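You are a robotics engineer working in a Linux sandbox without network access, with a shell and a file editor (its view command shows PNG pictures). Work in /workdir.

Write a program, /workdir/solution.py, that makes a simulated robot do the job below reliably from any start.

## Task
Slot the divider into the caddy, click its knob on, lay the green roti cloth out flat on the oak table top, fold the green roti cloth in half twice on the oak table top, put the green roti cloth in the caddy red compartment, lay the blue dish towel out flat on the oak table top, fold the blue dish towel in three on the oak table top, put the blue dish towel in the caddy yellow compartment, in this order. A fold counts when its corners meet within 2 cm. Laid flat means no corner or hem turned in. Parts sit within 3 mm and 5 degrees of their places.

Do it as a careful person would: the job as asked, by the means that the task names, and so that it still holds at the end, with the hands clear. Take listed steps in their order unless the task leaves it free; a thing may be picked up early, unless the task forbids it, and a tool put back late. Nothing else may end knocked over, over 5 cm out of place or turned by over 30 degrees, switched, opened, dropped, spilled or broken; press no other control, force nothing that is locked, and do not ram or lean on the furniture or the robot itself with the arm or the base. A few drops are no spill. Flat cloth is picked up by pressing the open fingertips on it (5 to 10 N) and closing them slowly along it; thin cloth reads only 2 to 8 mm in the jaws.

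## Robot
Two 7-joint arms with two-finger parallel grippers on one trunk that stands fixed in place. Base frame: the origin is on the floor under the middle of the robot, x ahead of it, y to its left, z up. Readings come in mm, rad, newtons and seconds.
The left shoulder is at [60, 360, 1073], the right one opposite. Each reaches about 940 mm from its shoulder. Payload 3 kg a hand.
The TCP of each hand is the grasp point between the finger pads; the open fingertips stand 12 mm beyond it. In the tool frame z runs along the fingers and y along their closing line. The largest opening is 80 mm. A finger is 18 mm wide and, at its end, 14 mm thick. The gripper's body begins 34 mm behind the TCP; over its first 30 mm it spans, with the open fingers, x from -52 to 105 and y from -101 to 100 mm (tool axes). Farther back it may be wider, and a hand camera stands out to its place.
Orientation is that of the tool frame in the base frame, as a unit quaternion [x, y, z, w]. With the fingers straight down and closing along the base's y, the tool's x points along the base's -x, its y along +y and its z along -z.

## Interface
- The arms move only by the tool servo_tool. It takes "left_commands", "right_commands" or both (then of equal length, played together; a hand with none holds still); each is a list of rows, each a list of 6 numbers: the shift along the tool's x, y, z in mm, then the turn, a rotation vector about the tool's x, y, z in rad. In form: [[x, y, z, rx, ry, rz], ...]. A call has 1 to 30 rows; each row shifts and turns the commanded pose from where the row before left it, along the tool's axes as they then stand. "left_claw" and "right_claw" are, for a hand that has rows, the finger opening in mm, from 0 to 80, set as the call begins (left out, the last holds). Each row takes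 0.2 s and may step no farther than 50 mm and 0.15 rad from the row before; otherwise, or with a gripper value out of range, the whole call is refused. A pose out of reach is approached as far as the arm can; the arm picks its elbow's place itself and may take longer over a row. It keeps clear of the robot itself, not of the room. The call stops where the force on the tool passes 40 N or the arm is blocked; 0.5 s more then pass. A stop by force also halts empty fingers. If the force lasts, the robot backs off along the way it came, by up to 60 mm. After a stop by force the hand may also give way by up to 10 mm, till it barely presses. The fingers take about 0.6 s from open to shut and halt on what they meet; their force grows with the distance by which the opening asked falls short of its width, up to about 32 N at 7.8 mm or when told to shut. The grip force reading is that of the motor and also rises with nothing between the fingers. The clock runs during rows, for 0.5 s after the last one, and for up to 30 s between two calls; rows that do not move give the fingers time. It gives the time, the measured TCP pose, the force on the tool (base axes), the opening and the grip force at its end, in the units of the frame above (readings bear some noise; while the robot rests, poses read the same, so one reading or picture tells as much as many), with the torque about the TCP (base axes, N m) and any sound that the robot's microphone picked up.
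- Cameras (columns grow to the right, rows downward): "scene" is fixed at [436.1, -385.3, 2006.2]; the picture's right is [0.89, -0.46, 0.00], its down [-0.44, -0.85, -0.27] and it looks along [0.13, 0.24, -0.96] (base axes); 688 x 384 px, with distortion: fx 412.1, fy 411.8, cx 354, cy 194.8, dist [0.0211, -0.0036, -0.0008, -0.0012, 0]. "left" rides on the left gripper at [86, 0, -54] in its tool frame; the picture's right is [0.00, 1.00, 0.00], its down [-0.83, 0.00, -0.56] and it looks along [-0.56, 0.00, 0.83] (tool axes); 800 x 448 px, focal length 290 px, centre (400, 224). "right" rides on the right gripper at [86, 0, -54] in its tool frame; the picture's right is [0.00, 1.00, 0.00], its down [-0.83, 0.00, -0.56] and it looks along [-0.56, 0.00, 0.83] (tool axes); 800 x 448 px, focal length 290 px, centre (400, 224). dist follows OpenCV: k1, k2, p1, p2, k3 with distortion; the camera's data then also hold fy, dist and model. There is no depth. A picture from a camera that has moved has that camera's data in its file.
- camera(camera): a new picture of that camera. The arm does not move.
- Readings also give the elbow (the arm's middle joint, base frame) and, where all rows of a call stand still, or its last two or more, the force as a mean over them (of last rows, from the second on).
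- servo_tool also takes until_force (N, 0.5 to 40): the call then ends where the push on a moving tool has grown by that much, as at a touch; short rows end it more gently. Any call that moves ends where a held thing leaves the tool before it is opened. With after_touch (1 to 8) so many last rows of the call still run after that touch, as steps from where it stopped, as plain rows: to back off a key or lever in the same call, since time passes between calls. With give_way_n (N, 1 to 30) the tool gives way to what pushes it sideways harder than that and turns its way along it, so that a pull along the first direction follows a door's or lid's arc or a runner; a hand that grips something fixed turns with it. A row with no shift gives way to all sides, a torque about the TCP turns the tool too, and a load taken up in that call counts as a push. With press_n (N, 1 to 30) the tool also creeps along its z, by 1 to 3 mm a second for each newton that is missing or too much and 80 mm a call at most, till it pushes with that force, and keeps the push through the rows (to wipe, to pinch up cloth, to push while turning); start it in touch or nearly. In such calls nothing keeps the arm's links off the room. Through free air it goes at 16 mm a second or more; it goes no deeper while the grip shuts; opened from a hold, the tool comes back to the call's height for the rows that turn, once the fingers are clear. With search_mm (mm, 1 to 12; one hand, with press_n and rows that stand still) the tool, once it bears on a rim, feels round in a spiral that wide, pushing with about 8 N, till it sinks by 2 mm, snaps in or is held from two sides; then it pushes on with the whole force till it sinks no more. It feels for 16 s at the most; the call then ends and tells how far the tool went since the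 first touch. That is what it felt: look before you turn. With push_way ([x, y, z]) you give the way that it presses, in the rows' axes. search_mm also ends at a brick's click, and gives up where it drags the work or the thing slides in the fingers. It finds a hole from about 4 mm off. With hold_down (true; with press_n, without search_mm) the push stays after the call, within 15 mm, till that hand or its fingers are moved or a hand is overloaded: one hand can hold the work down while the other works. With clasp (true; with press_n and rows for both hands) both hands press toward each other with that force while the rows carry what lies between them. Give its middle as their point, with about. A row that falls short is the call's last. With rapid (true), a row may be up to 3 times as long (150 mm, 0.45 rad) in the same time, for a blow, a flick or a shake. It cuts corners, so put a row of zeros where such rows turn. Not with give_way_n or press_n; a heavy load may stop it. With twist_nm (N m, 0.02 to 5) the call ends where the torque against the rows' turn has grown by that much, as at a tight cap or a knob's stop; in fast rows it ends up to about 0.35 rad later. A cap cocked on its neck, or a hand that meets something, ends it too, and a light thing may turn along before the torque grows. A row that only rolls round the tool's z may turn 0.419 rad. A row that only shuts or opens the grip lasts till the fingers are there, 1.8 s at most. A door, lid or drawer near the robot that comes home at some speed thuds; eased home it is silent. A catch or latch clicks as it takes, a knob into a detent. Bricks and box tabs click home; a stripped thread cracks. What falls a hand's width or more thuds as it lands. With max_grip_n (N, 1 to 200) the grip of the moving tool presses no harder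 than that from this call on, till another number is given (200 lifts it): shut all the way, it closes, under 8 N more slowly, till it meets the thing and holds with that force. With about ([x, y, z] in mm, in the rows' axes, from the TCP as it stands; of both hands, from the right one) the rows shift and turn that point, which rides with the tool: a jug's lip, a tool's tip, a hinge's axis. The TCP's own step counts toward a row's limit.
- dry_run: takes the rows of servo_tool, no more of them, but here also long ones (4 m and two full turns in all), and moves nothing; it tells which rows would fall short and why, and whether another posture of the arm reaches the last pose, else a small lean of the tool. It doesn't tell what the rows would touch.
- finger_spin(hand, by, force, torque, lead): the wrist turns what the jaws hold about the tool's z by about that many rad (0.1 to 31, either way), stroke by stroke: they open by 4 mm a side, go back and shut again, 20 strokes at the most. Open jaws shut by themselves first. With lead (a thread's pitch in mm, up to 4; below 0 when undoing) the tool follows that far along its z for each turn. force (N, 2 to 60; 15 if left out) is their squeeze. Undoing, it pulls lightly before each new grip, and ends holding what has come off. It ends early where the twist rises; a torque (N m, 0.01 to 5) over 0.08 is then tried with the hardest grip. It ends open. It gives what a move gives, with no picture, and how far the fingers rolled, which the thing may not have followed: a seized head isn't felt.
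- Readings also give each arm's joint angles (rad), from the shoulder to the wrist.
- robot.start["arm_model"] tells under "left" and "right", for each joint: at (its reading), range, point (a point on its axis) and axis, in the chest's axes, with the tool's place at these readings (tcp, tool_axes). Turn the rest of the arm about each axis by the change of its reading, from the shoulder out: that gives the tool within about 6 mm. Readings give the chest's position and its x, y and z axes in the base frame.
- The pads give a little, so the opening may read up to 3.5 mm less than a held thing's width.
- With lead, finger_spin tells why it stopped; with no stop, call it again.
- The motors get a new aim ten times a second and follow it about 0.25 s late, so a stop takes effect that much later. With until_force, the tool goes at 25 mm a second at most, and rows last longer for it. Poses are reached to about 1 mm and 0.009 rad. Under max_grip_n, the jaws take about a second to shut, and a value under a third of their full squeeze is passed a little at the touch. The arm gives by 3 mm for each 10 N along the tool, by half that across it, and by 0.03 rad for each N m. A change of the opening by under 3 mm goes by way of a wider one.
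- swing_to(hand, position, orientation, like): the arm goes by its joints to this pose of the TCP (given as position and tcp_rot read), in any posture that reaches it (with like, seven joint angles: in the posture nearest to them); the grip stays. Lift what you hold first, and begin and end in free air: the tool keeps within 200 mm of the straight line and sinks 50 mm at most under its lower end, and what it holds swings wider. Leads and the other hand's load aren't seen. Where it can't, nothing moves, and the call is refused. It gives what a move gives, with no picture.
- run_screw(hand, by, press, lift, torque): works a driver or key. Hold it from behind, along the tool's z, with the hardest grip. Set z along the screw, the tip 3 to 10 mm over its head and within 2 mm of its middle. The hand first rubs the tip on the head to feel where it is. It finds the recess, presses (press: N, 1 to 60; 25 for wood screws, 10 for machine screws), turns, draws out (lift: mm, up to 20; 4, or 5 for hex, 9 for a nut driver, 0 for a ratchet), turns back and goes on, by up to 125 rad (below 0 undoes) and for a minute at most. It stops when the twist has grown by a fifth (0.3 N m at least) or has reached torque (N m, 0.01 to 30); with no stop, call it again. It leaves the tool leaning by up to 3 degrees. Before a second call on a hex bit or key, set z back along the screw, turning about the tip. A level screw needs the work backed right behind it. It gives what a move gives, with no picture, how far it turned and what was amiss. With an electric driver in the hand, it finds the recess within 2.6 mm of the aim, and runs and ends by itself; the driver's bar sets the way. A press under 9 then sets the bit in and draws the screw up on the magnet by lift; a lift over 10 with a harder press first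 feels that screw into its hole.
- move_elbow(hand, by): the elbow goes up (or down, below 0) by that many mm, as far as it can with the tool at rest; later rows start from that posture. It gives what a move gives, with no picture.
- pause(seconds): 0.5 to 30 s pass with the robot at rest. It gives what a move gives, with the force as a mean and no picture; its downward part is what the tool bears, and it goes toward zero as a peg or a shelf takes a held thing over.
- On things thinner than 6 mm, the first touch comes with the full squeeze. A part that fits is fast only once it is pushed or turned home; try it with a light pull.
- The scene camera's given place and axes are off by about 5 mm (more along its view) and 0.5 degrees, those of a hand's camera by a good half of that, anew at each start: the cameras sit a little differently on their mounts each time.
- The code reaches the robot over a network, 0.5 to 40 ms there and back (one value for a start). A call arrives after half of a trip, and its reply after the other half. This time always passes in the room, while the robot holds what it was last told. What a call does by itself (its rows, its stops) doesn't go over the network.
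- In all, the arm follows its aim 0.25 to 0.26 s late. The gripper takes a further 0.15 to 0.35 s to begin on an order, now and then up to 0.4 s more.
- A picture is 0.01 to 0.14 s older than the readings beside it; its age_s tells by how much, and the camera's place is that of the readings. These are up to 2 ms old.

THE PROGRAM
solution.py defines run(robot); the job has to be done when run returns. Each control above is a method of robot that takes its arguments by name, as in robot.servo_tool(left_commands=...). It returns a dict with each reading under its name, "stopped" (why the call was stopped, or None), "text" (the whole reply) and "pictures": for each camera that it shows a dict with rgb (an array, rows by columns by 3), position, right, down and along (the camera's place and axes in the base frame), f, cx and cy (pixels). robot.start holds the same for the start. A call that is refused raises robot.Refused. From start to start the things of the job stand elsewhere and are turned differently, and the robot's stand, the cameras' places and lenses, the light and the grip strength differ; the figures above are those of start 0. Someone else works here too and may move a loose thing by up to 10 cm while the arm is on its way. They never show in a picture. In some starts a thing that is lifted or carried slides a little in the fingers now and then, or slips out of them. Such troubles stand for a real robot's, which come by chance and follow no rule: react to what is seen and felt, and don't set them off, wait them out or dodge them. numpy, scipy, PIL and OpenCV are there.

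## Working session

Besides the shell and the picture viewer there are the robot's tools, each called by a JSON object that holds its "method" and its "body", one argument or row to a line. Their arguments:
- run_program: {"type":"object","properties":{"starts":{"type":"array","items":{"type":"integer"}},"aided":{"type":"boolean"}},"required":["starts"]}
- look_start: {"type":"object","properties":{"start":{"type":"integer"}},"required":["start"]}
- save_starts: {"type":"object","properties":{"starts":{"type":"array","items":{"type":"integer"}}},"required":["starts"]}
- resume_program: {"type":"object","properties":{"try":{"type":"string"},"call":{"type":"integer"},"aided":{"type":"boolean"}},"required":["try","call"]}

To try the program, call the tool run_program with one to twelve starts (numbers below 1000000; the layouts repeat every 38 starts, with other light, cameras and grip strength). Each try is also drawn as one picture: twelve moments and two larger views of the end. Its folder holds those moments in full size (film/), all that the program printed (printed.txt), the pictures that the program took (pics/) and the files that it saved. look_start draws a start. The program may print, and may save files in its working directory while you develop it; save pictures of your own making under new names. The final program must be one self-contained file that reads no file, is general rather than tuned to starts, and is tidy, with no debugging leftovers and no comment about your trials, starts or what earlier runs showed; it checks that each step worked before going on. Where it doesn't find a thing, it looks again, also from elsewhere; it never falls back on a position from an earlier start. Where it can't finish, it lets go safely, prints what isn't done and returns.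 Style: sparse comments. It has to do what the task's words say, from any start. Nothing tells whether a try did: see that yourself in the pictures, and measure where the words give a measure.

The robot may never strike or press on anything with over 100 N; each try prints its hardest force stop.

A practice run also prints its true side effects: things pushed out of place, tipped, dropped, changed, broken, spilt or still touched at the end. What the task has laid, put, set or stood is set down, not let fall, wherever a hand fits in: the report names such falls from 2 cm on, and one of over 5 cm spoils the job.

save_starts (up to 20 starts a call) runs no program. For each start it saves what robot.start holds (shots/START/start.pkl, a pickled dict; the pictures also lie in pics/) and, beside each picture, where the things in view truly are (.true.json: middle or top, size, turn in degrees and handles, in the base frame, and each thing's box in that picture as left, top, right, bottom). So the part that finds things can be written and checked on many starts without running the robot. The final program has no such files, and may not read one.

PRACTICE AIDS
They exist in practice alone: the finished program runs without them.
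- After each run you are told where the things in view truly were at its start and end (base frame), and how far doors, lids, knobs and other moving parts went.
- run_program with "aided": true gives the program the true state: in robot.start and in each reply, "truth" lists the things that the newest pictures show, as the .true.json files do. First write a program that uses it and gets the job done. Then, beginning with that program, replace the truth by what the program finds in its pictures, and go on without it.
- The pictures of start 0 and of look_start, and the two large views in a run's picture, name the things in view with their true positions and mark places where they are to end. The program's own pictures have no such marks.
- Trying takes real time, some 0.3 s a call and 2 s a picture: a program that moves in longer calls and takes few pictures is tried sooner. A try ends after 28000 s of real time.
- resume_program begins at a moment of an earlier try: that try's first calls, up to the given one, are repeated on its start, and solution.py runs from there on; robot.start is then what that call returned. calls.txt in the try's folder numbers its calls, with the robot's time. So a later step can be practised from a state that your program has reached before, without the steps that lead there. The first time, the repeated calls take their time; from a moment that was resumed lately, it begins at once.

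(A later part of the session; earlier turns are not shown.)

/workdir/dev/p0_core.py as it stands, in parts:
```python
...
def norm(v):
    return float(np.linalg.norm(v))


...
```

```bash
cd /workdir; cat dev/t_q.py dev/t_blue.py; python dev/t_q.py 044_start30{1,2,3,4,5,6,7,8}
```

```text
import sys,glob,cv2,numpy as np,re
ims=[]
for r in sys.argv[1:]:
  for d in sorted(glob.glob(f'/workdir/runs/{r}*')):
    for f in sorted(glob.glob(d+'/s[0-9]*_fold.png')):
        im=cv2.imread(f)
        m=((im[...,0]==0)&(im[...,1]==255)&(im[...,2]==255))|((im[...,0]==0)&(im[...,1]==0)&(im[...,2]==255))
        ys,xs=np.nonzero(m)
        if not len(xs) or max(np.ptp(xs),np.ptp(ys))>215: continue
        c=((xs.min()+xs.max())/2,(ys.min()+ys.max())/2)
        im=cv2.getRectSubPix(cv2.copyMakeBorder(im,200,200,200,200,0),(200,200),(c[0]+200,c[1]+200))
        im=cv2.resize(im,(330,330),interpolation=cv2.INTER_CUBIC)
        cv2.putText(im,d.split('/')[-1].replace('start','')+' '+f.split('/')[-1][1:4],(3,325),0,0.5,(0,255,255),1); ims.append(im)
while len(ims)%6: ims.append(ims[0]*0)
cv2.imwrite('/workdir/view/a.png',np.vstack([np.hstack(ims[i:i+6]) for i in range(0,len(ims),6)]))
import sys,glob,cv2,numpy as np,re
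rows=[];S=190
for r in sys.argv[1:]:
  for d in sorted(glob.glob(f'/workdir/runs/{r}*')):
    ims=[]
    for f in sorted(glob.glob(d+'/s[0-9]*.png')):
        im=cv2.imread(f)
        m=((im[...,0]==0)&(im[...,1]==255)&(im[...,2]==255))|((im[...,0]==0)&(im[...,1]==0)&(im[...,2]==255))
        ys,xs=np.nonzero(m)
        if not len(xs): continue
        c=((xs.min()+xs.max())/2,(ys.min()+ys.max())/2); k=440
        im=cv2.getRectSubPix(cv2.copyMakeBorder(im,300,300,300,300,0),(k,k),(c[0]+300,c[1]+300))
        z=im[170:270,170:270].reshape(-1,3).astype(int)
        if ((z[:,0]>z[:,1]+15)&(z[:,0]>z[:,2]+30)).mean()<0.08: continue
        im=cv2.resize(im,(S,S),interpolation=cv2.INTER_AREA)
        cv2.putText(im,d.split('start')[1]+' '+f.split('/')[-1][1:-4],(3,S-4),0,0.4,(0,255,255),1); ims.append(im)
    while ims:
        row,ims=ims[:10],ims[10:]
        rows.append(np.hstack(row+[row[0]*0]*(10-len(row))))
cv2.imwrite('/workdir/view/a.png',np.vstack(rows))
```

View /workdir/view/a.png

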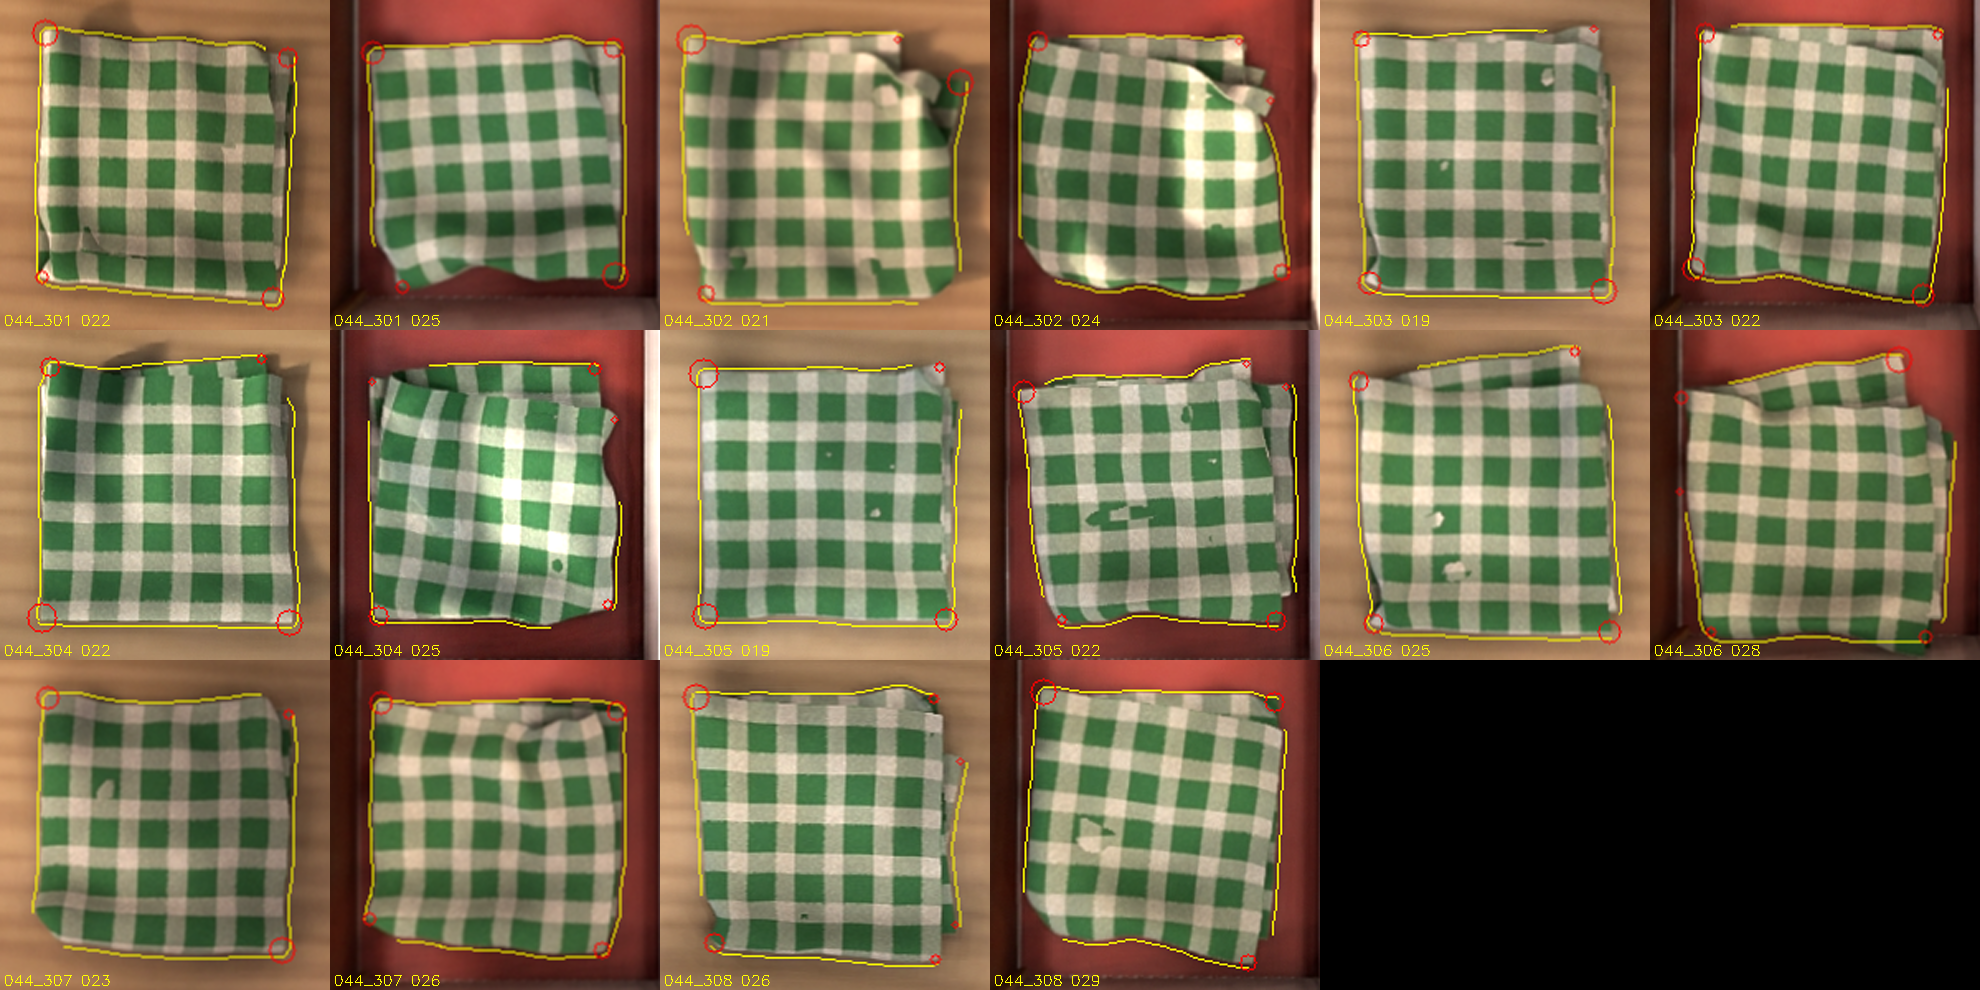

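```bash
cd /workdir; python dev/t_blue.py 044_start30{1,2,3,4,5,6,7,8}
```

```text
(no output)
```

View /workdir/view/a.png

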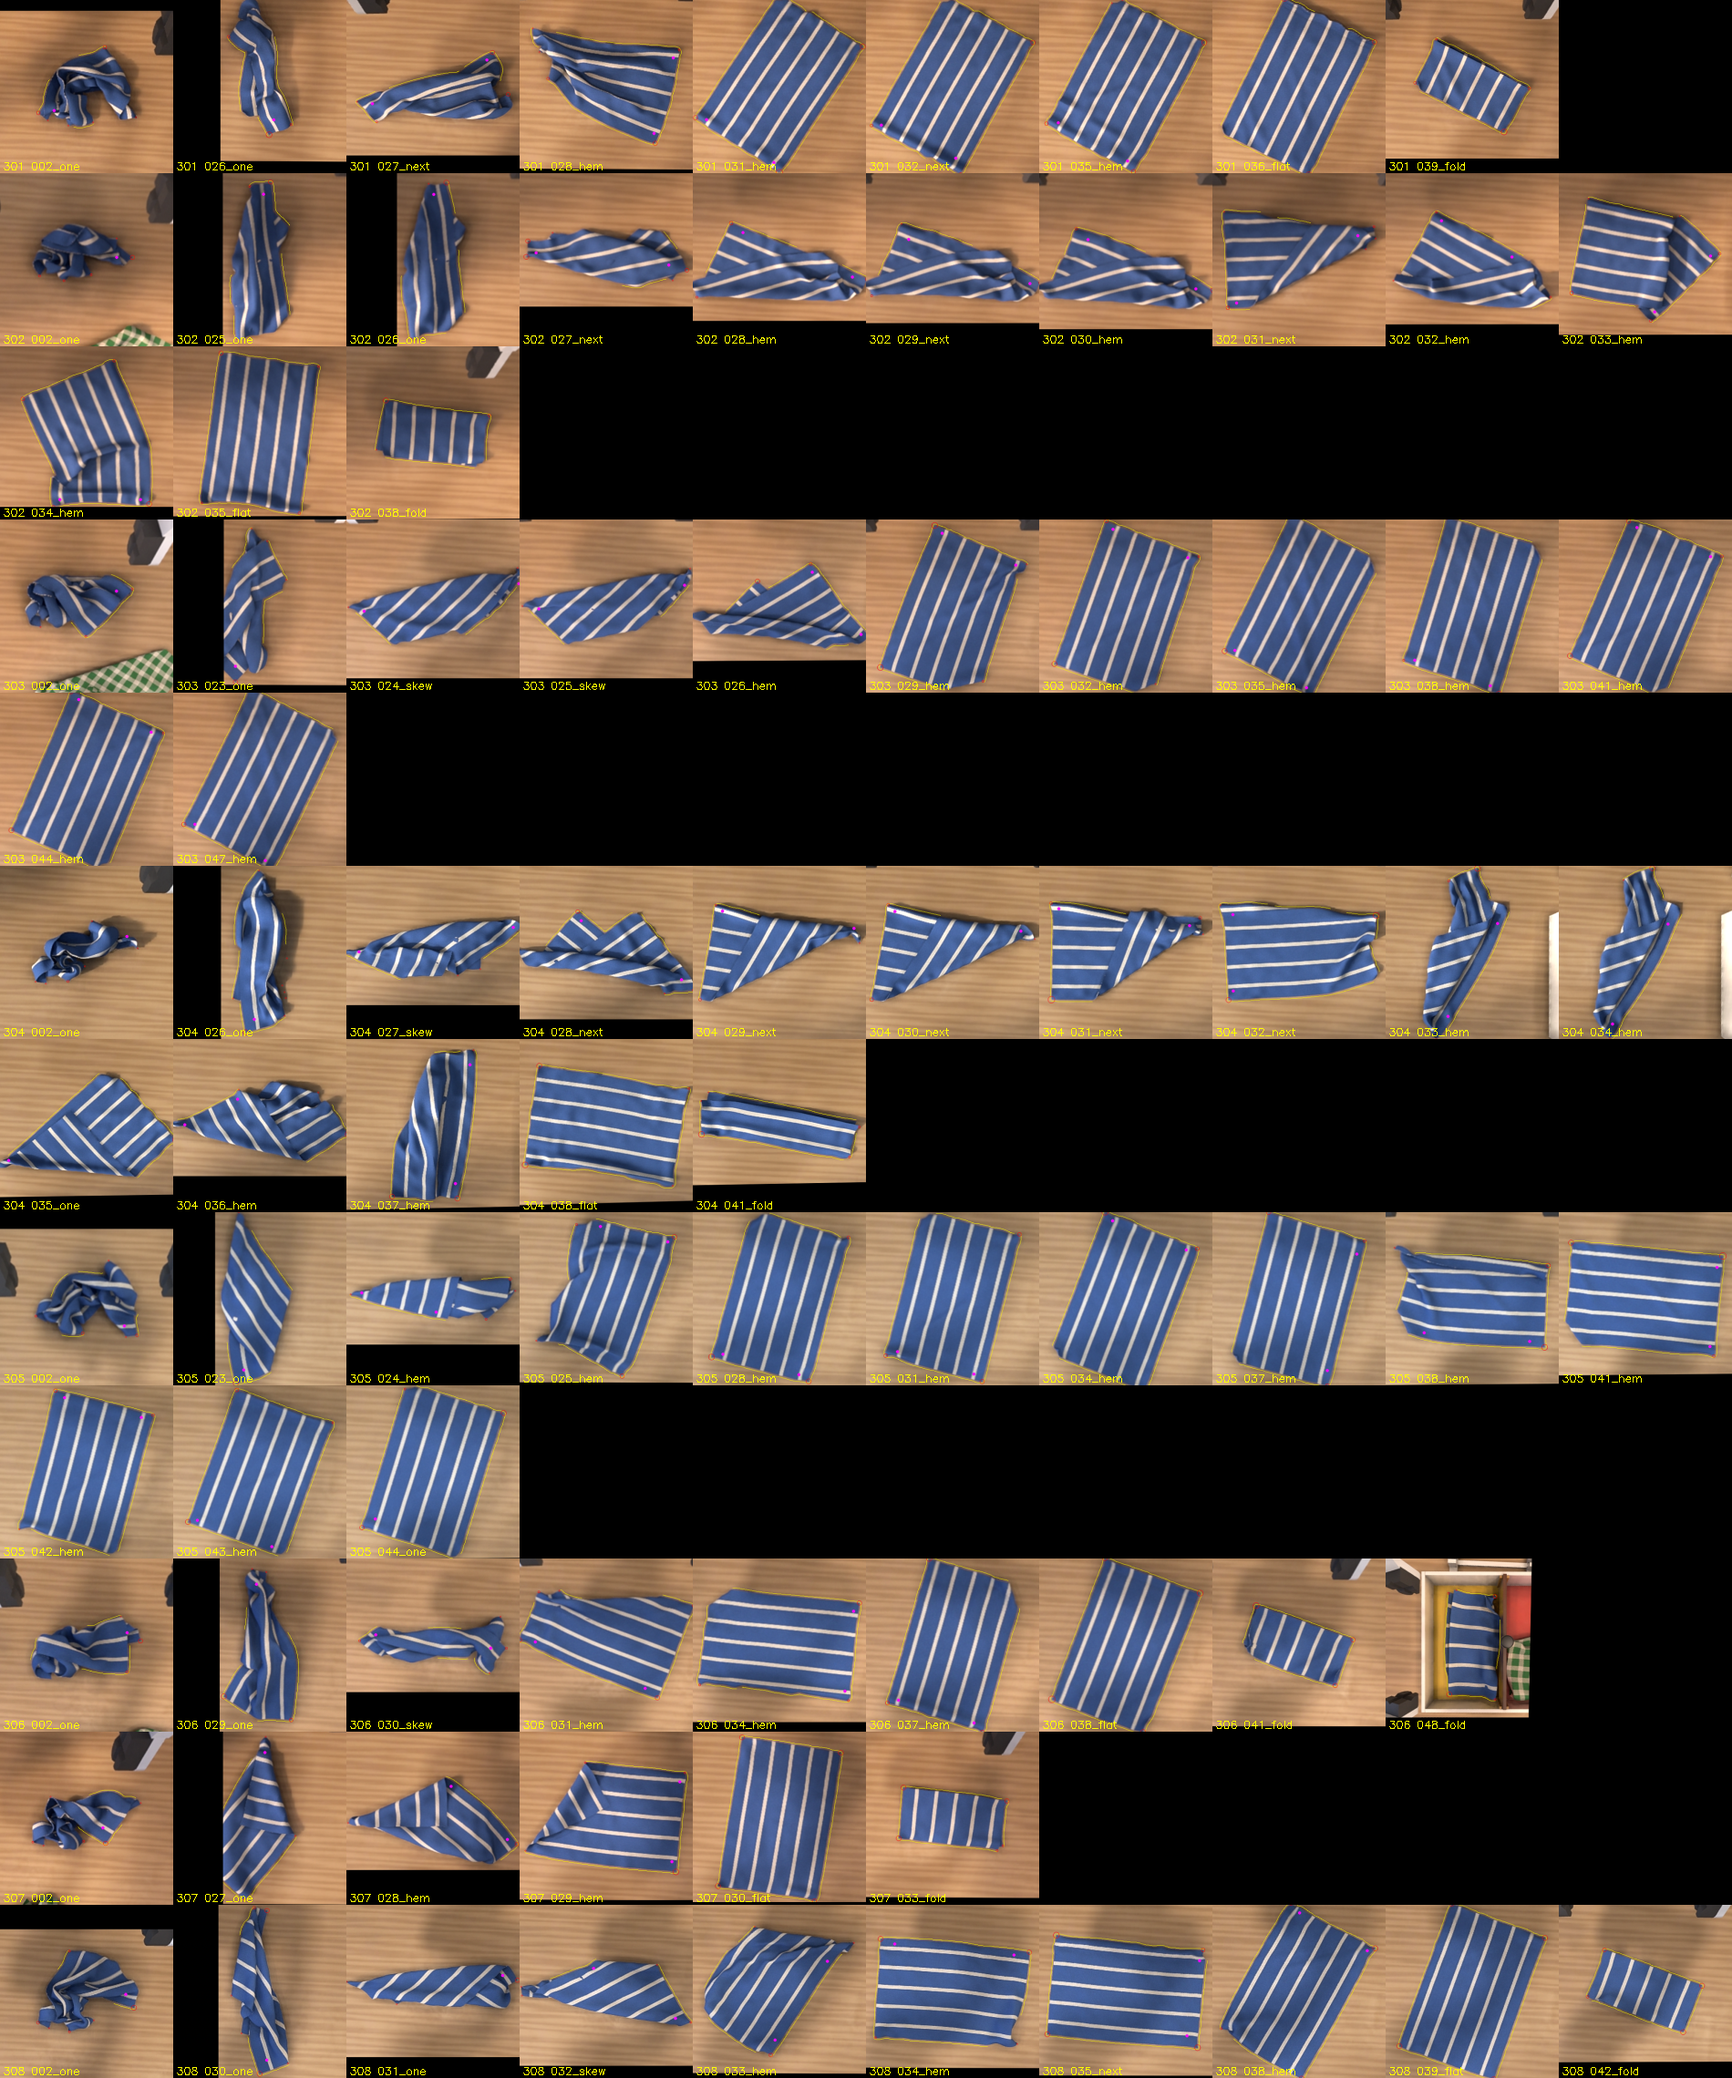

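```bash
cd /workdir; cat > dev/t_cor.py <<'E'
import sys,glob,cv2,numpy as np,re
# zoom on the bluntest corner of nearly flat cloths
ims=[]
for r in sys.argv[1:]:
  for d in sorted(glob.glob(f'/workdir/runs/{r}*')):
    for f in sorted(glob.glob(d+'/s[0-9]*.png')):
        im=cv2.imread(f)
        z=im.astype(int); m=((z[...,0]>z[...,2]+25)).astype(np.uint8)
        m=cv2.morphologyEx(m,cv2.MORPH_CLOSE,np.ones((17,17),np.uint8))
        cs=cv2.findContours(m,0,1)[0]
        if not cs: continue
        c=max(cs,key=cv2.contourArea)
        if cv2.contourArea(c)<90000: continue
        b=cv2.boxPoints(cv2.minAreaRect(c)); g=np.linalg.norm(c[:,0][:,None]-b,axis=2).min(0)
        p=b[g.argmax()]; p=p+(b.mean(0)-p)*0.1
        im=cv2.resize(cv2.getRectSubPix(im,(90,90),tuple(map(float,p))),(240,240),interpolation=cv2.INTER_CUBIC)
        cv2.putText(im,d.split('start')[1]+' '+f.split('/')[-1][1:-4]+' g%d'%g.max(),(3,235),0,0.5,(0,255,255),1); ims.append(im)
while len(ims)%8: ims.append(ims[0]*0)
cv2.imwrite('/workdir/view/a.png',np.vstack([np.hstack(ims[i:i+8]) for i in range(0,len(ims),8)]))
E
python dev/t_cor.py 044_start30{1,3,5,6}; python dev/gv.py b 300 'ear' 044_start303
```

```text
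(no output)
```

View /workdir/view/a.png

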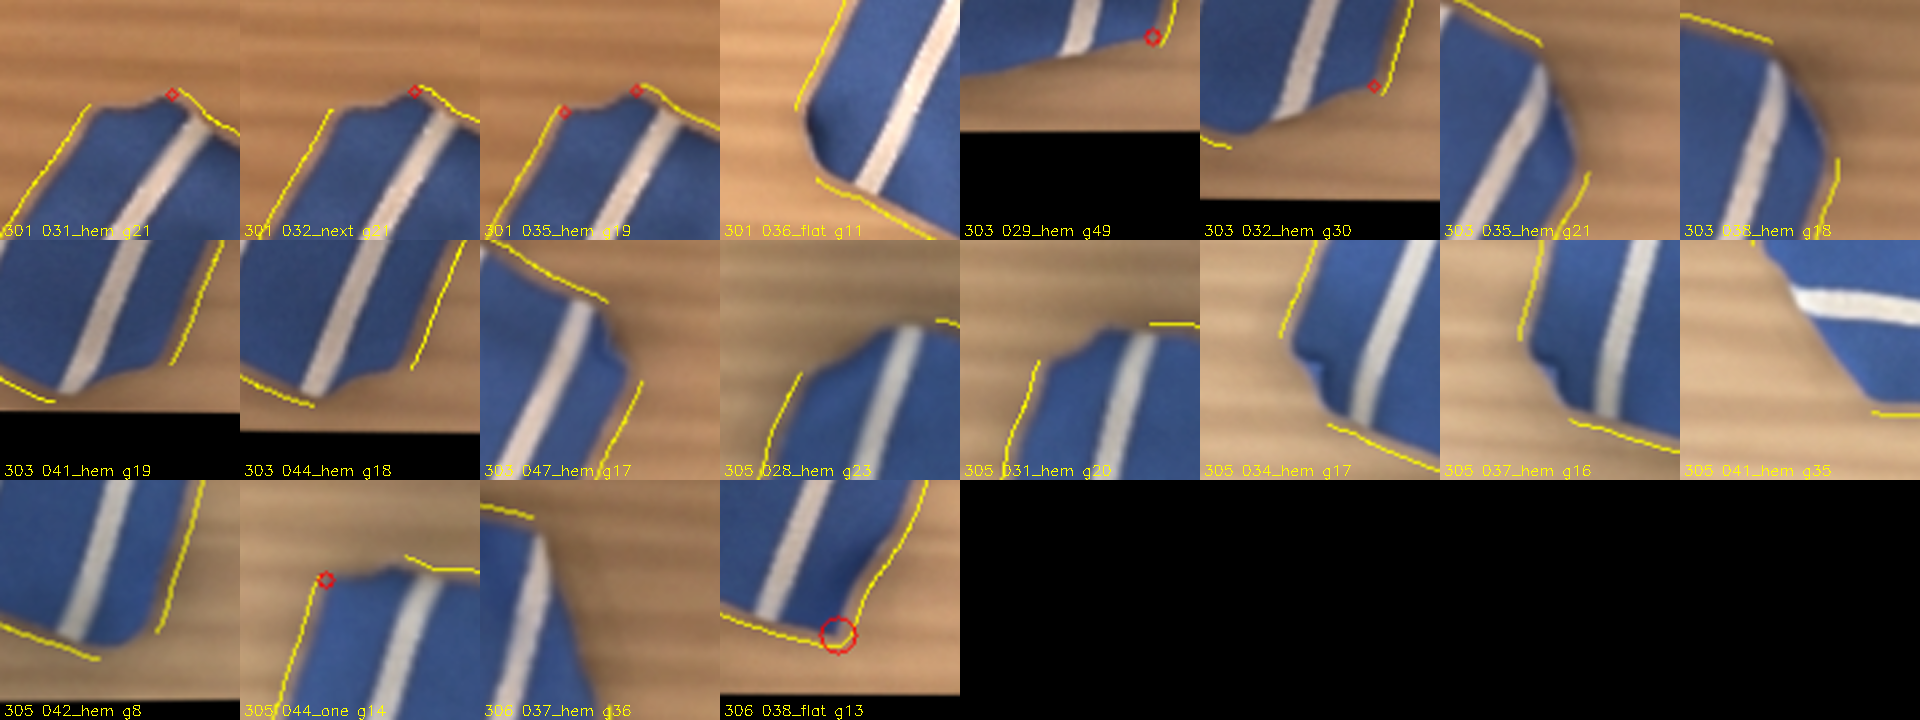

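View /workdir/view/b.png

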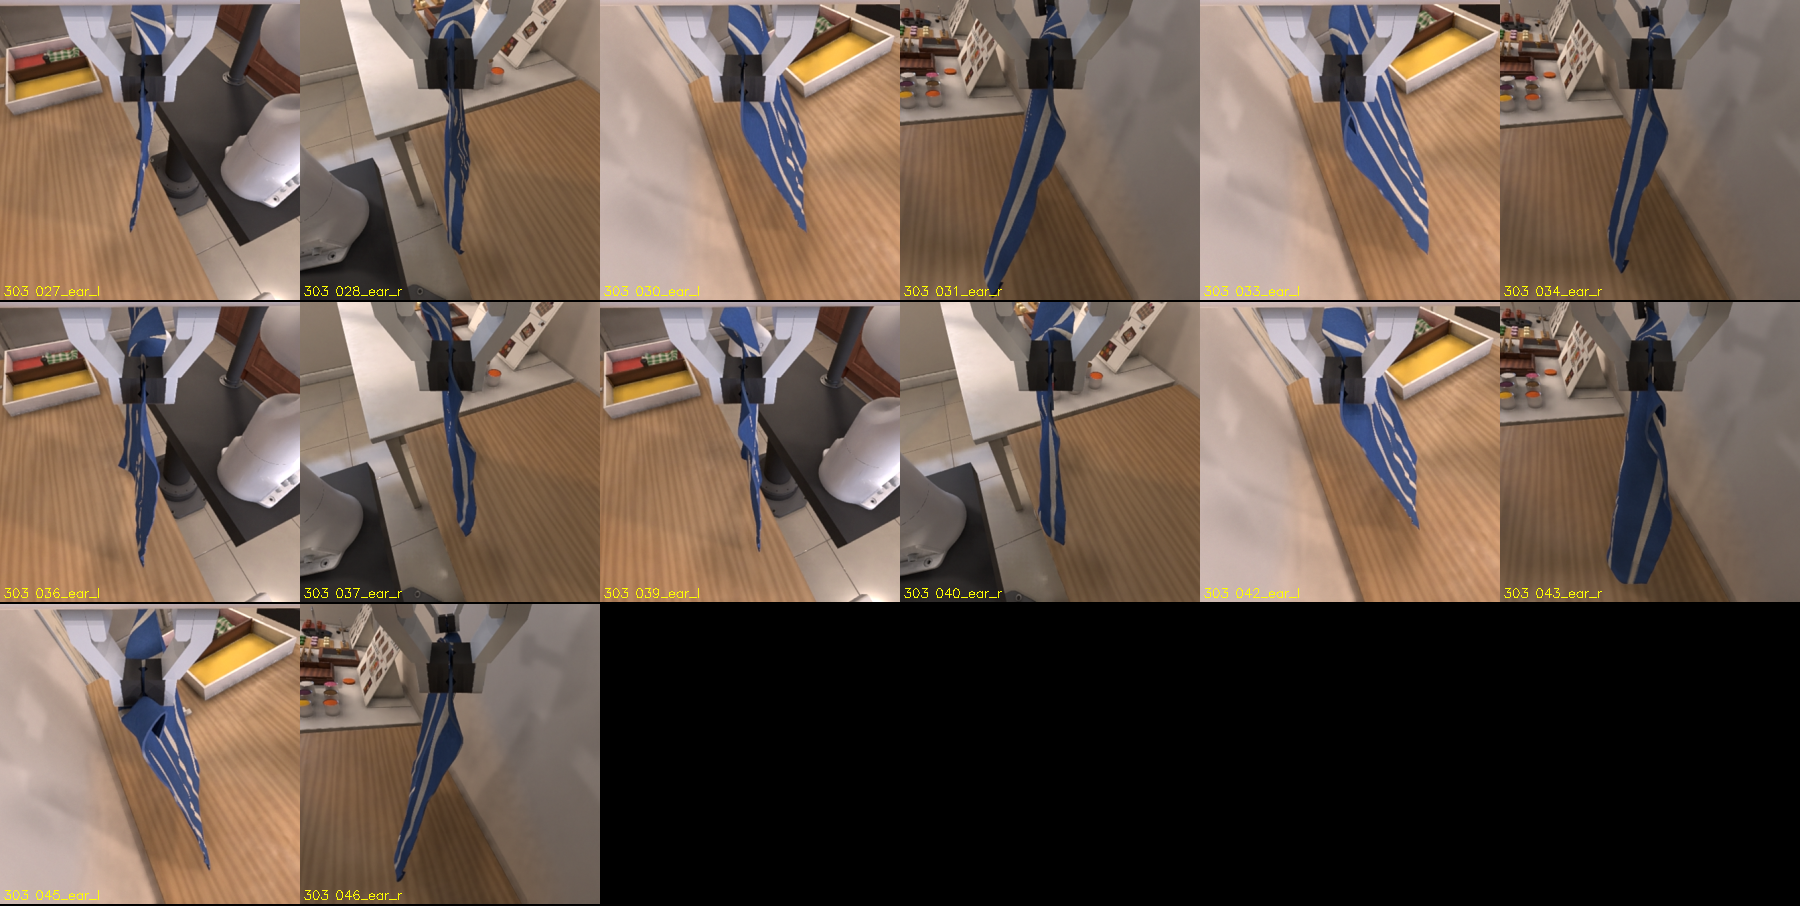

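```bash
cd /workdir; grep -n -A26 "def stroke" dev/old_p3_v043.py; cat dev/x_lab2.py; for d in runs/043_* runs/040_*; do echo == $d; cat $d/printed.txt | cut -c1-700 | head -4; done
```

```text
277:    def stroke(self, q, k):
278-        """Pin the cloth with one hand and stroke a turned-in corner outward with the other; False if out of reach."""
279-        a, out = self.arms, -unit(unit(q[k - 1] - q[k]) + unit(q[k - 3] - q[k]))
280-        grips = self.pair([q[k] - 64 * out, q[k] - 255 * out], [-out, out])
281-        if not grips:
282-            return False
283-        h = min(HANDS, key=lambda h: norm(grips[h][0] - q[k]))
284-        end = a.stretched(h, over(q[k] + 8 * out, 2), grips[h][1], 0.2)
285-        if not (self.usable(h, end[0][:2], end[1], 2) and a.can(above(grips, 110), above(grips, 2), {h: end})):
286-            return False
287-        self.touch(grips, GENTLY)
288-        self.press(grips, 4)
289-        a.hold([OTHER[h]], 5, press_n=11, hold_down=True)
290-        a.play(a.route([{h: (at(end[0], a.aim[h][0][2]), end[1])}], 8), press_n=3)
291-        say(a, 'stroked')  #dbg
292-        a.move(a.rise())
293-        return True
294-
295-    def holds(self, s, misses, inmost):
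296-        """Single grips on the cloth, the best first: behind its corners and other tips, then on any part of it."""
297-        tips = s.corners + [Corner(s, k) for k in range(0, len(s.rim), 30) if s.bend[k] > 0.2]
298-        tips.sort(key=lambda c: -c.square - norm(c.point - s.middle) / 150 - (c in s.corners))
299-        for c in [] if inmost else tips[misses // 2:]:
300-            yield c.point + (14 + DEEP - 10 * (misses % 2)) * c.inward, heading(-c.inward)
301-        depth = ndimage.distance_transform_edt(s.mask)[::14, ::14]
302-        for k in np.argsort(-depth.ravel())[misses:(depth > 8).sum()]:
303-            for yaw in (1.57, 0):


def run(robot):
    arms = Arms(robot)
    bench, sid = Bench(arms), start_id(robot)
    bench.survey()
    for fit in (bench.slot_divider, bench.click_knob):
        try:
            fit()
        except Trouble as e:
            print('RIGID', e, end=' ')
    roti, towel = Roti(bench), Towel(bench)
    roti.trawl_across(roti.survey())
    towel.set_aside()
    for n in range(4):
        method = (ORDER.index(sid) + n) % 3 if sid in ORDER else 0
        try:
            if n:
                roti.trawl_across(roti.survey(), 0, True)
            q = roti.halve(roti.flatten(False))
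            print('FLIP' if method == 2 else 'LIFT', end=' ')
            q = roti.flip(q) if method == 2 else roti.quarter(q)
            if n == 1 and ORDER.index(sid) % 2:
                roti.put_in(q)
        except Trouble as e:
            print('T:', e, end=' ')
            roti.recover()
        print('t%d' % arms.read['clock'])
        if arms.read['clock'] > 600:
            break
ORDER = [s % 38 for s in (191, 196, 202, 205, 207, 210, 213, 217)]
== runs/043_start191
RETRY RETRY AGAIN RIGID it is not standing anywhere in sight RETRY RETRY RETRY RETRY RETRY RETRY RETRY RETRY RETRY RETRY AGAIN RIGID it is not standing anywhere in sight onel onel | 23 next | 44 hem | 68 hem | 84 d13 g14 s7 stroke | 77 d7 g6 s23 hem | 81 d5 g4 s9 w 2.2 1.7 (9 6 L281 o-23,-13 s-6) [ 294 147 291 143 d6 ] LIFT w 3.3 3.3 [ 145 146 151 146 d2 ] t455
onel relax | 28 next | 39 skew | 37 next | 58 hem | 80 d13 g17 s32 hem relax | 84 d16 g21 s1 stroke | 75 d10 g13 s28 hem | 82 d19 g21 s5 stroke | 74 d13 g17 s33 hem | 79 d15 g21 s18 stroke | 72 d14 g17 s40 hem | 79 d24 g27 s8 stroke T: it would not lie flat t840
== runs/043_start196
onel onel | 27 next | 58 hem | 79 d31 g34 s16 stroke | 72 d13 g17 s42 TROUBLE a pose was out of reach | 72 d13 g17 s43 hem | 79 d28 g33 s18 stroke | 74 d17 g18 s31 hem | 80 d24 g25 s12 stroke | 71 d16 g20 s44 hem | 81 d27 g31 s6 stroke | 73 d11 g16 s36 hem | 79 d30 g36 s14 stroke T: it would not lie flat t486
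onel | 22 onel | 26 next | 65 hem | 83 d5 g4 s4 w 1.9 2.0 (16 2 L255 o-12,-16 s-14) [ 289 143 294 146 d11 ] LIFT w 8.4 10.3 w 4.0 3.5 [ 151 169 151 147 d20 ] BAD Traceback (most recent call last):
  File "<frozen runpy>", line 203, in _run_module_as_main
  File "<frozen runpy>", line 88, in _run_code
== runs/043_start202
onel onel | 26 skew | 25 MISS next | 24 next | 47 next | 69 hem | 81 d7 g6 s8 w 1.9 1.9 (6 6 L292 o-3,-32 s28) [ 295 145 289 144 d5 ] LIFT w 5.6 4.6 w 3.8 [ 162 158 145 150 d21 ] BAD t387
onel relax | 27 next | 59 hem | 82 d3 g1 s12 hem | 72 d10 g9 s66 hem | 82 d3 g3 s8 w 1.9 2.0 (7 4 L292 o-3,-17 s12) [ 294 145 293 146 d7 ] LIFT w 5.0 3.2 [ 154 152 149 147 d11 ] t630
== runs/043_start205
AGAIN AGAIN AGAIN AGAIN RIGID it would not click on onel relax onel | 27 skew | 62 hem | 81 d25 g22 s12 hem | 82 d17 g16 s5 stroke | 74 d13 g17 s33 hem | 82 d18 g25 s6 stroke | 74 d13 g15 s32 next | 65 onel | 34 next | 65 hem | 76 d32 g43 s19 hem | 76 d13 g15 s28 hem relax w 2.3 1.8 (13 4 L273 o15,-13 s7) [ 295 145 294 149 d10 ] LIFT w 5.8 3.6 w 3.3 [ 156 148 149 147 d9 ] t705
== runs/043_start207
onel onel | 27 next | 48 hem | 66 hem | 67 hem | 83 d5 g4 s9 w 2.1 1.9 (8 3 L286 o-2,-13 s-2) relax [ 300 144 291 146 d4 ] LIFT w 2.7 2.7 [ 177 156 148 148 d25 ] BAD t340
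onel relax | 27 next | 39 hem | 80 d5 g5 s13 hem | 78 d36 g38 s23 hem | 82 d7 g4 s6 w 1.6 1.9 (10 8 L279 o-30,-34 s1) [ 297 149 291 149 d8 ] LIFT w 7.5 3.4 w 3.1 relax [ 151 162 143 153 d10 ] Traceback (most recent call last):
  File "<frozen runpy>", line 203, in _run_module_as_main
  File "<frozen runpy>", line 88, in _run_code
== runs/043_start210
onel onel | 31 MISS hem | 30 next | 56 hem | 82 d9 g5 s9 hem | 84 d5 g6 s2 w 2.1 2.0 (4 6 L287 o-16,-10 s-2) [ 296 144 292 142 d5 ] LIFT w 2.7 6.9 w 3.1 relax [ 159 157 140 148 d14 ] BAD t346
onel | 21 onel | 38 next | 48 hem | 82 d11 g11 s7 stroke | 76 d10 g13 s27 hem | 82 d7 g7 s8 w 2.3 2.2 (8 10 L277 o-12,-19 s9) [ 299 148 295 143 d12 ] LIFT w 3.1 7.9 w 3.2 [ 151 153 148 149 d7 ] Traceback (most recent call last):
  File "<frozen runpy>", line 203, in _run_module_as_main
  File "<frozen runpy>", line 88, in _run_code
== runs/043_start213
onel onel onel MISS | 33 hem | 48 hem | 83 d4 g4 s6 w 2.7 2.3 (7 6 L288 o-11,8 s-18) [ 296 141 292 145 d5 ] LIFT w 6.9 10.0 w 3.3 3.5 [ 165 159 145 145 d17 ] BAD t309
onel relax | 21 next | 38 MISS hem | 37 skew | 59 hem | 82 d4 g7 s5 w 1.9 9.4 (4 9 L270 o8,-13 s31) [ 289 142 292 146 d3 ] LIFT w 2.7 4.9 relax [ 147 150 149 144 d3 ] Traceback (most recent call last):
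  File "<frozen runpy>", line 203, in _run_module_as_main
  File "<frozen runpy>", line 88, in _run_code
== runs/043_start217
onel onel | 28 skew | 53 hem | 82 d3 g2 s6 w 1.8 2.1 (9 2 L291 o-8,-8 s13) [ 291 146 290 143 d4 ] LIFT w 3.1 5.1 [ 151 153 151 143 d7 ] t273
onel relax | 22 onel | 30 next | 31 hem | 35 next | 44 next | 37 MISS next | 38 next | 35 onel | 27 next | 64 hem | 66 hem | 78 d8 g7 s22 hem T: it would not lie flat t679
== runs/040_start153
rigid t72 onel onel | 30 next | 62 hem | 82 d21 g30 s8 hem | 83 d16 g22 s6 hem | 84 d19 g25 s5 hem | 82 d17 g24 s4 hem | 81 d16 g21 s9 hem | 83 d18 g24 s9 hem | 82 d16 g22 s5 hem | 81 d15 g21 s10 onel | 37 Not done (it would not lie flat): lay the roti cloth flat; fold the roti cloth; put the roti cloth into the red compartment; lay the towel flat; fold the towel; put the towel into the yellow compartment
== runs/040_start156
rigid t68 onel onel | 37 next | 61 hem | 81 d7 g6 s15 hem | 83 d7 g8 s6 w 9.3 2.1 (8 8 L287 o-16,-16 s-3) [ 288 146 296 144 d4 ] w 3.3 10.2 MISS [ 293 145 289 147 ] w 3.9 3.0 [ 159 177 151 157 d31 ] BAD w 2.9 relax [ 150 173 156 149 d23 ] BAD t414
| 43 onel relax | 47 hem | 53 next | 50 next | 67 hem | 66 hem relax | 92 d12 g15 s31 hem | 98 d5 g5 s7 w 2.7 2.4 [ 130 261 132 261 d3 ] REDO it is out of reach t725
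== runs/040_start160
AGAIN rigid t84 onel onel | 40 next | 60 hem | 84 d19 g20 s5 hem | 84 d15 g17 s0 hem | 83 d13 g15 s8 hem relax | 82 d11 g10 s8 hem | 81 d12 g14 s10 hem | 83 d9 g10 s7 w 4.2 1.8 (3 3 L285 o-32,-13 s-23) [ 302 153 293 143 d8 ] w 2.9 2.9 [ 149 152 145 151 d2 ] relax w 6.4 [ 139 149 143 148 d4 ] t554
| 41 onel | 39 next | 36 next | 37 onel | 37 next | 50 hem | 81 hem | 98 d6 g7 s1 hem | 98 d6 g6 s-1 w 3.6 3.6 [ 131 263 133 259 d4 ] w 6.8 5.0 [ 255 130 259 141 d7 ] t932
== runs/040_start161
rigid t68 onel relax onel | 28 skew | 52 hem | 81 d12 g10 s9 hem | 83 d8 g8 s7 w 2.1 2.0 (4 3 L287 o5,-9 s0) [ 296 141 293 146 d10 ] w 3.1 2.9 [ 158 159 141 143 d13 ] BAD relax w 3.5 [ 152 162 138 143 d17 ] BAD t402
| 45 onel | 50 hem | 74 hem | 90 d18 g20 s44 hem | 74 hem | 99 d10 g14 s-3 hem | 98 d4 g5 s-1 hem | 95 d7 g9 s14 hem | 95 d5 g4 s17 next | 84 d14 g11 s51 hem | 96 d5 g5 s24 w 2.6 2.9 [ 131 261 126 261 d6 ] REDO it is out of reach t820
== runs/040_start170
rigid t73 relax onel onel | 27 next | 61 hem | 83 d9 g5 s9 hem | 84 d3 g3 s5 w 4.2 2.9 (10 8 L291 o-14,-20 s3) [ 294 142 297 144 d5 ] w 8.2 3.3 MISS [ 288 144 294 144 ] w 3.3 10.3 MISS [ 293 142 296 146 ] w 3.9 3.4 [ 159 157 146 146 d15 ] BAD relax w 4.3 [ 158 162 141 144 d13 ] BAD t457
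| 35 onel | 54 next | 64 MISS hem | 61 hem | 57 hem | 66 onel | 35 skew | 62 hem | 99 d11 g11 s-1 hem | 99 d12 g14 s0 hem | 97 d12 g16 s3 w 3.2 3.1 [ 99 395 102 383 d9 ] BAD REDO it is out of reach t850
== runs/040_start171
rigid t71 onel onel | 36 skew | 58 hem | 82 d6 g1 s7 w 10.1 2.0 (4 15 L296 o-18,-23 s-2) [ 294 146 290 144 d5 ] w 2.8 3.0 [ 157 151 146 145 d7 ] relax w 2.7 [ 152 164 150 143 d15 ] BAD t337
| 44 onel | 52 hem | 48 next | 71 hem | 98 d7 g7 s0 hem | 96 d7 g10 s16 hem relax | 97 d7 g8 s2 hem | 99 d6 g7 s0 w 3.1 2.7 [ 132 263 131 256 d3 ] w 4.8 3.9 [ 256 145 261 135 d13 ] BAD t697
== runs/040_start176
rigid t70 onel onel | 34 skew | 51 hem | 81 d18 g19 s10 hem | 82 d9 g9 s7 hem | 82 d20 g21 s5 hem | 82 d17 g18 s12 hem | 82 d16 g16 s9 hem | 82 d17 g18 s8 hem | 82 d15 g16 s11 hem | 81 d18 g19 s7 onel relax | 34 Not done (it would not lie flat): lay the roti cloth flat; fold the roti cloth; put the roti cloth into the red compartment; lay the towel flat; fold the towel; put the towel into the yellow compartment
== runs/040_start177
AGAIN Not done (it is not standing anywhere in sight): slot the divider; click the knob on; lay the roti cloth flat; fold the roti cloth; put the roti cloth into the red compartment; lay the towel flat; fold the towel; put the towel into the yellow compartment
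```

```bash
cd /workdir
cat > dev/t_h2.py <<'E'
import sys,glob,cv2,numpy as np,re
# open edge of the half folds, straightened, 3 px/mm
ims=[]
for r in sys.argv[1:]:
  for d in sorted(glob.glob(f'/workdir/runs/{r}*')):
    for f in sorted(glob.glob(d+'/s[0-9]*_fold.png')):
        im=cv2.imread(f)
        m=((im[...,0]==0)&(im[...,1]==255)&(im[...,2]==255))|((im[...,0]==0)&(im[...,1]==0)&(im[...,2]==255))
        ys,xs=np.nonzero(m)
        if not len(xs): continue
        c,sz,an=cv2.minAreaRect(np.c_[xs,ys].astype(np.float32))
        z=cv2.getRectSubPix(im,(60,60),c).reshape(-1,3).astype(int)
        if max(sz)<270 or ((z[:,1]>z[:,0]+15)&(z[:,1]>z[:,2]+15)).mean()<0.1: continue
        if sz[0]>sz[1]: an-=90
        an=(an+90)%180-90
        M=cv2.getRotationMatrix2D(c,an,2.6); M[:,2]+=np.array([70,420])-np.array(c)-[sz and 0,0]; M[0,2]-=min(sz)/2*2.6-20
        im=cv2.warpAffine(im,M,(130,840),flags=cv2.INTER_CUBIC)
        cv2.putText(im,d.split('start')[1],(3,835),0,0.5,(0,255,255),1); ims.append(im)
while len(ims)%15: ims.append(ims[0]*0)
cv2.imwrite('/workdir/view/a.png',np.vstack([np.hstack(ims[i:i+15]) for i in range(0,len(ims),15)]))
E
python dev/t_h2.py 044_ 040_ 043_
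```

```text
(no output)
```

View /workdir/view/a.png

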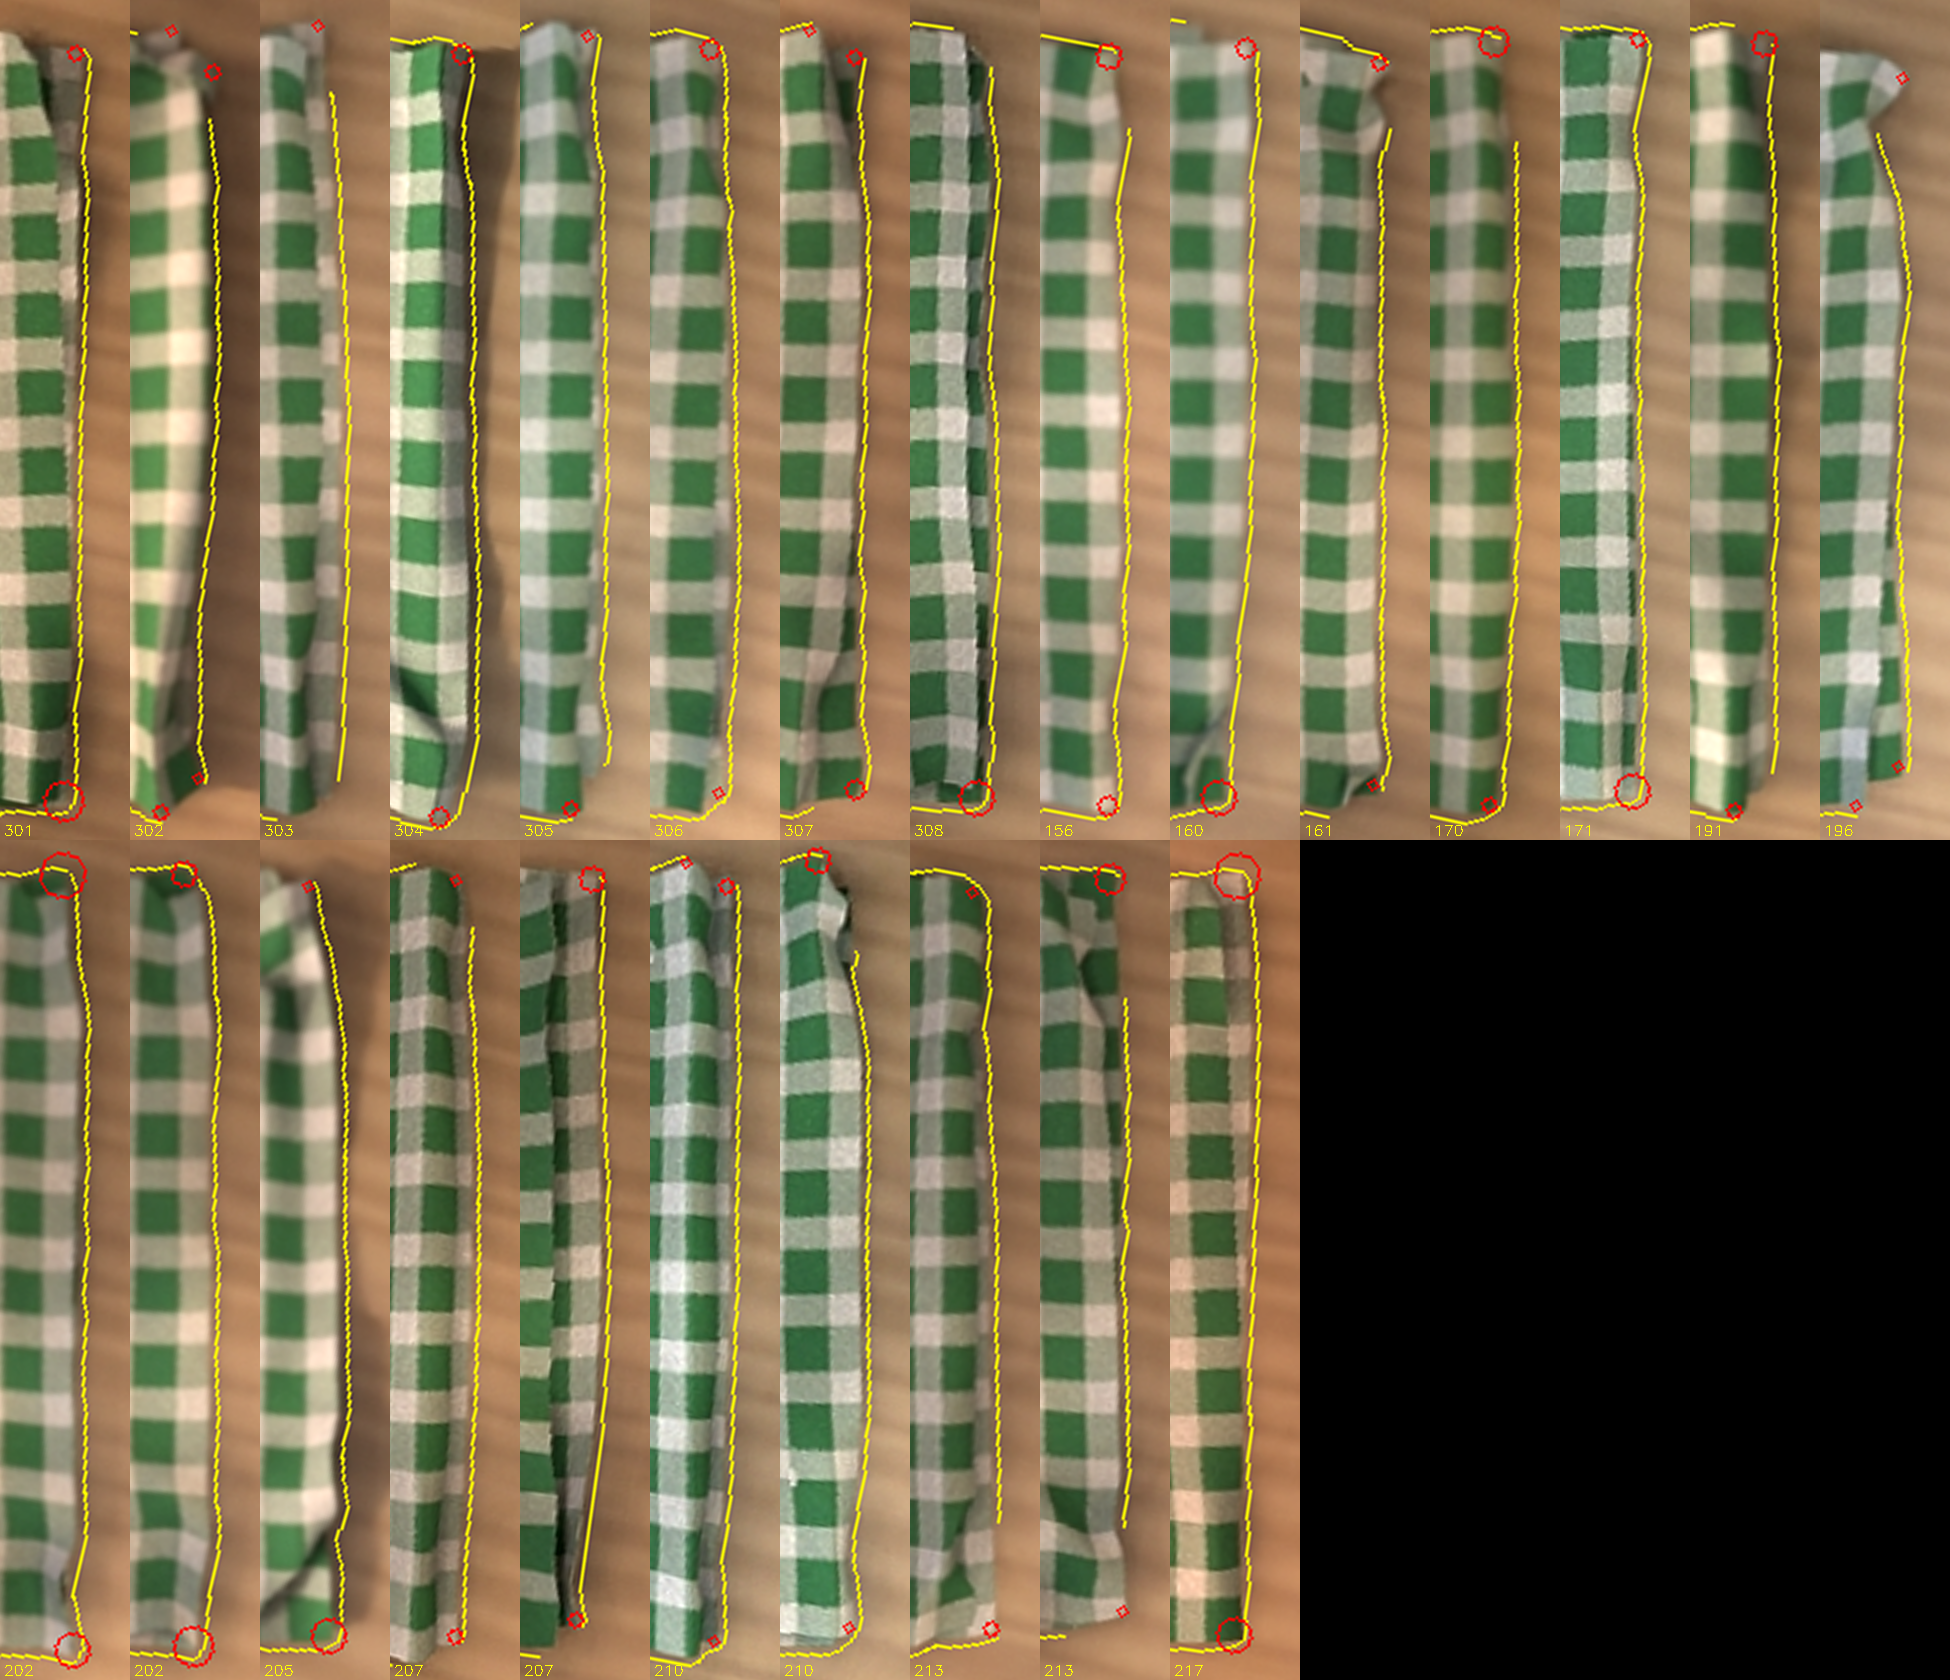

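```bash
cd /workdir; python dev/t_q.py 040_ 043_
```

```text
(no output)
```

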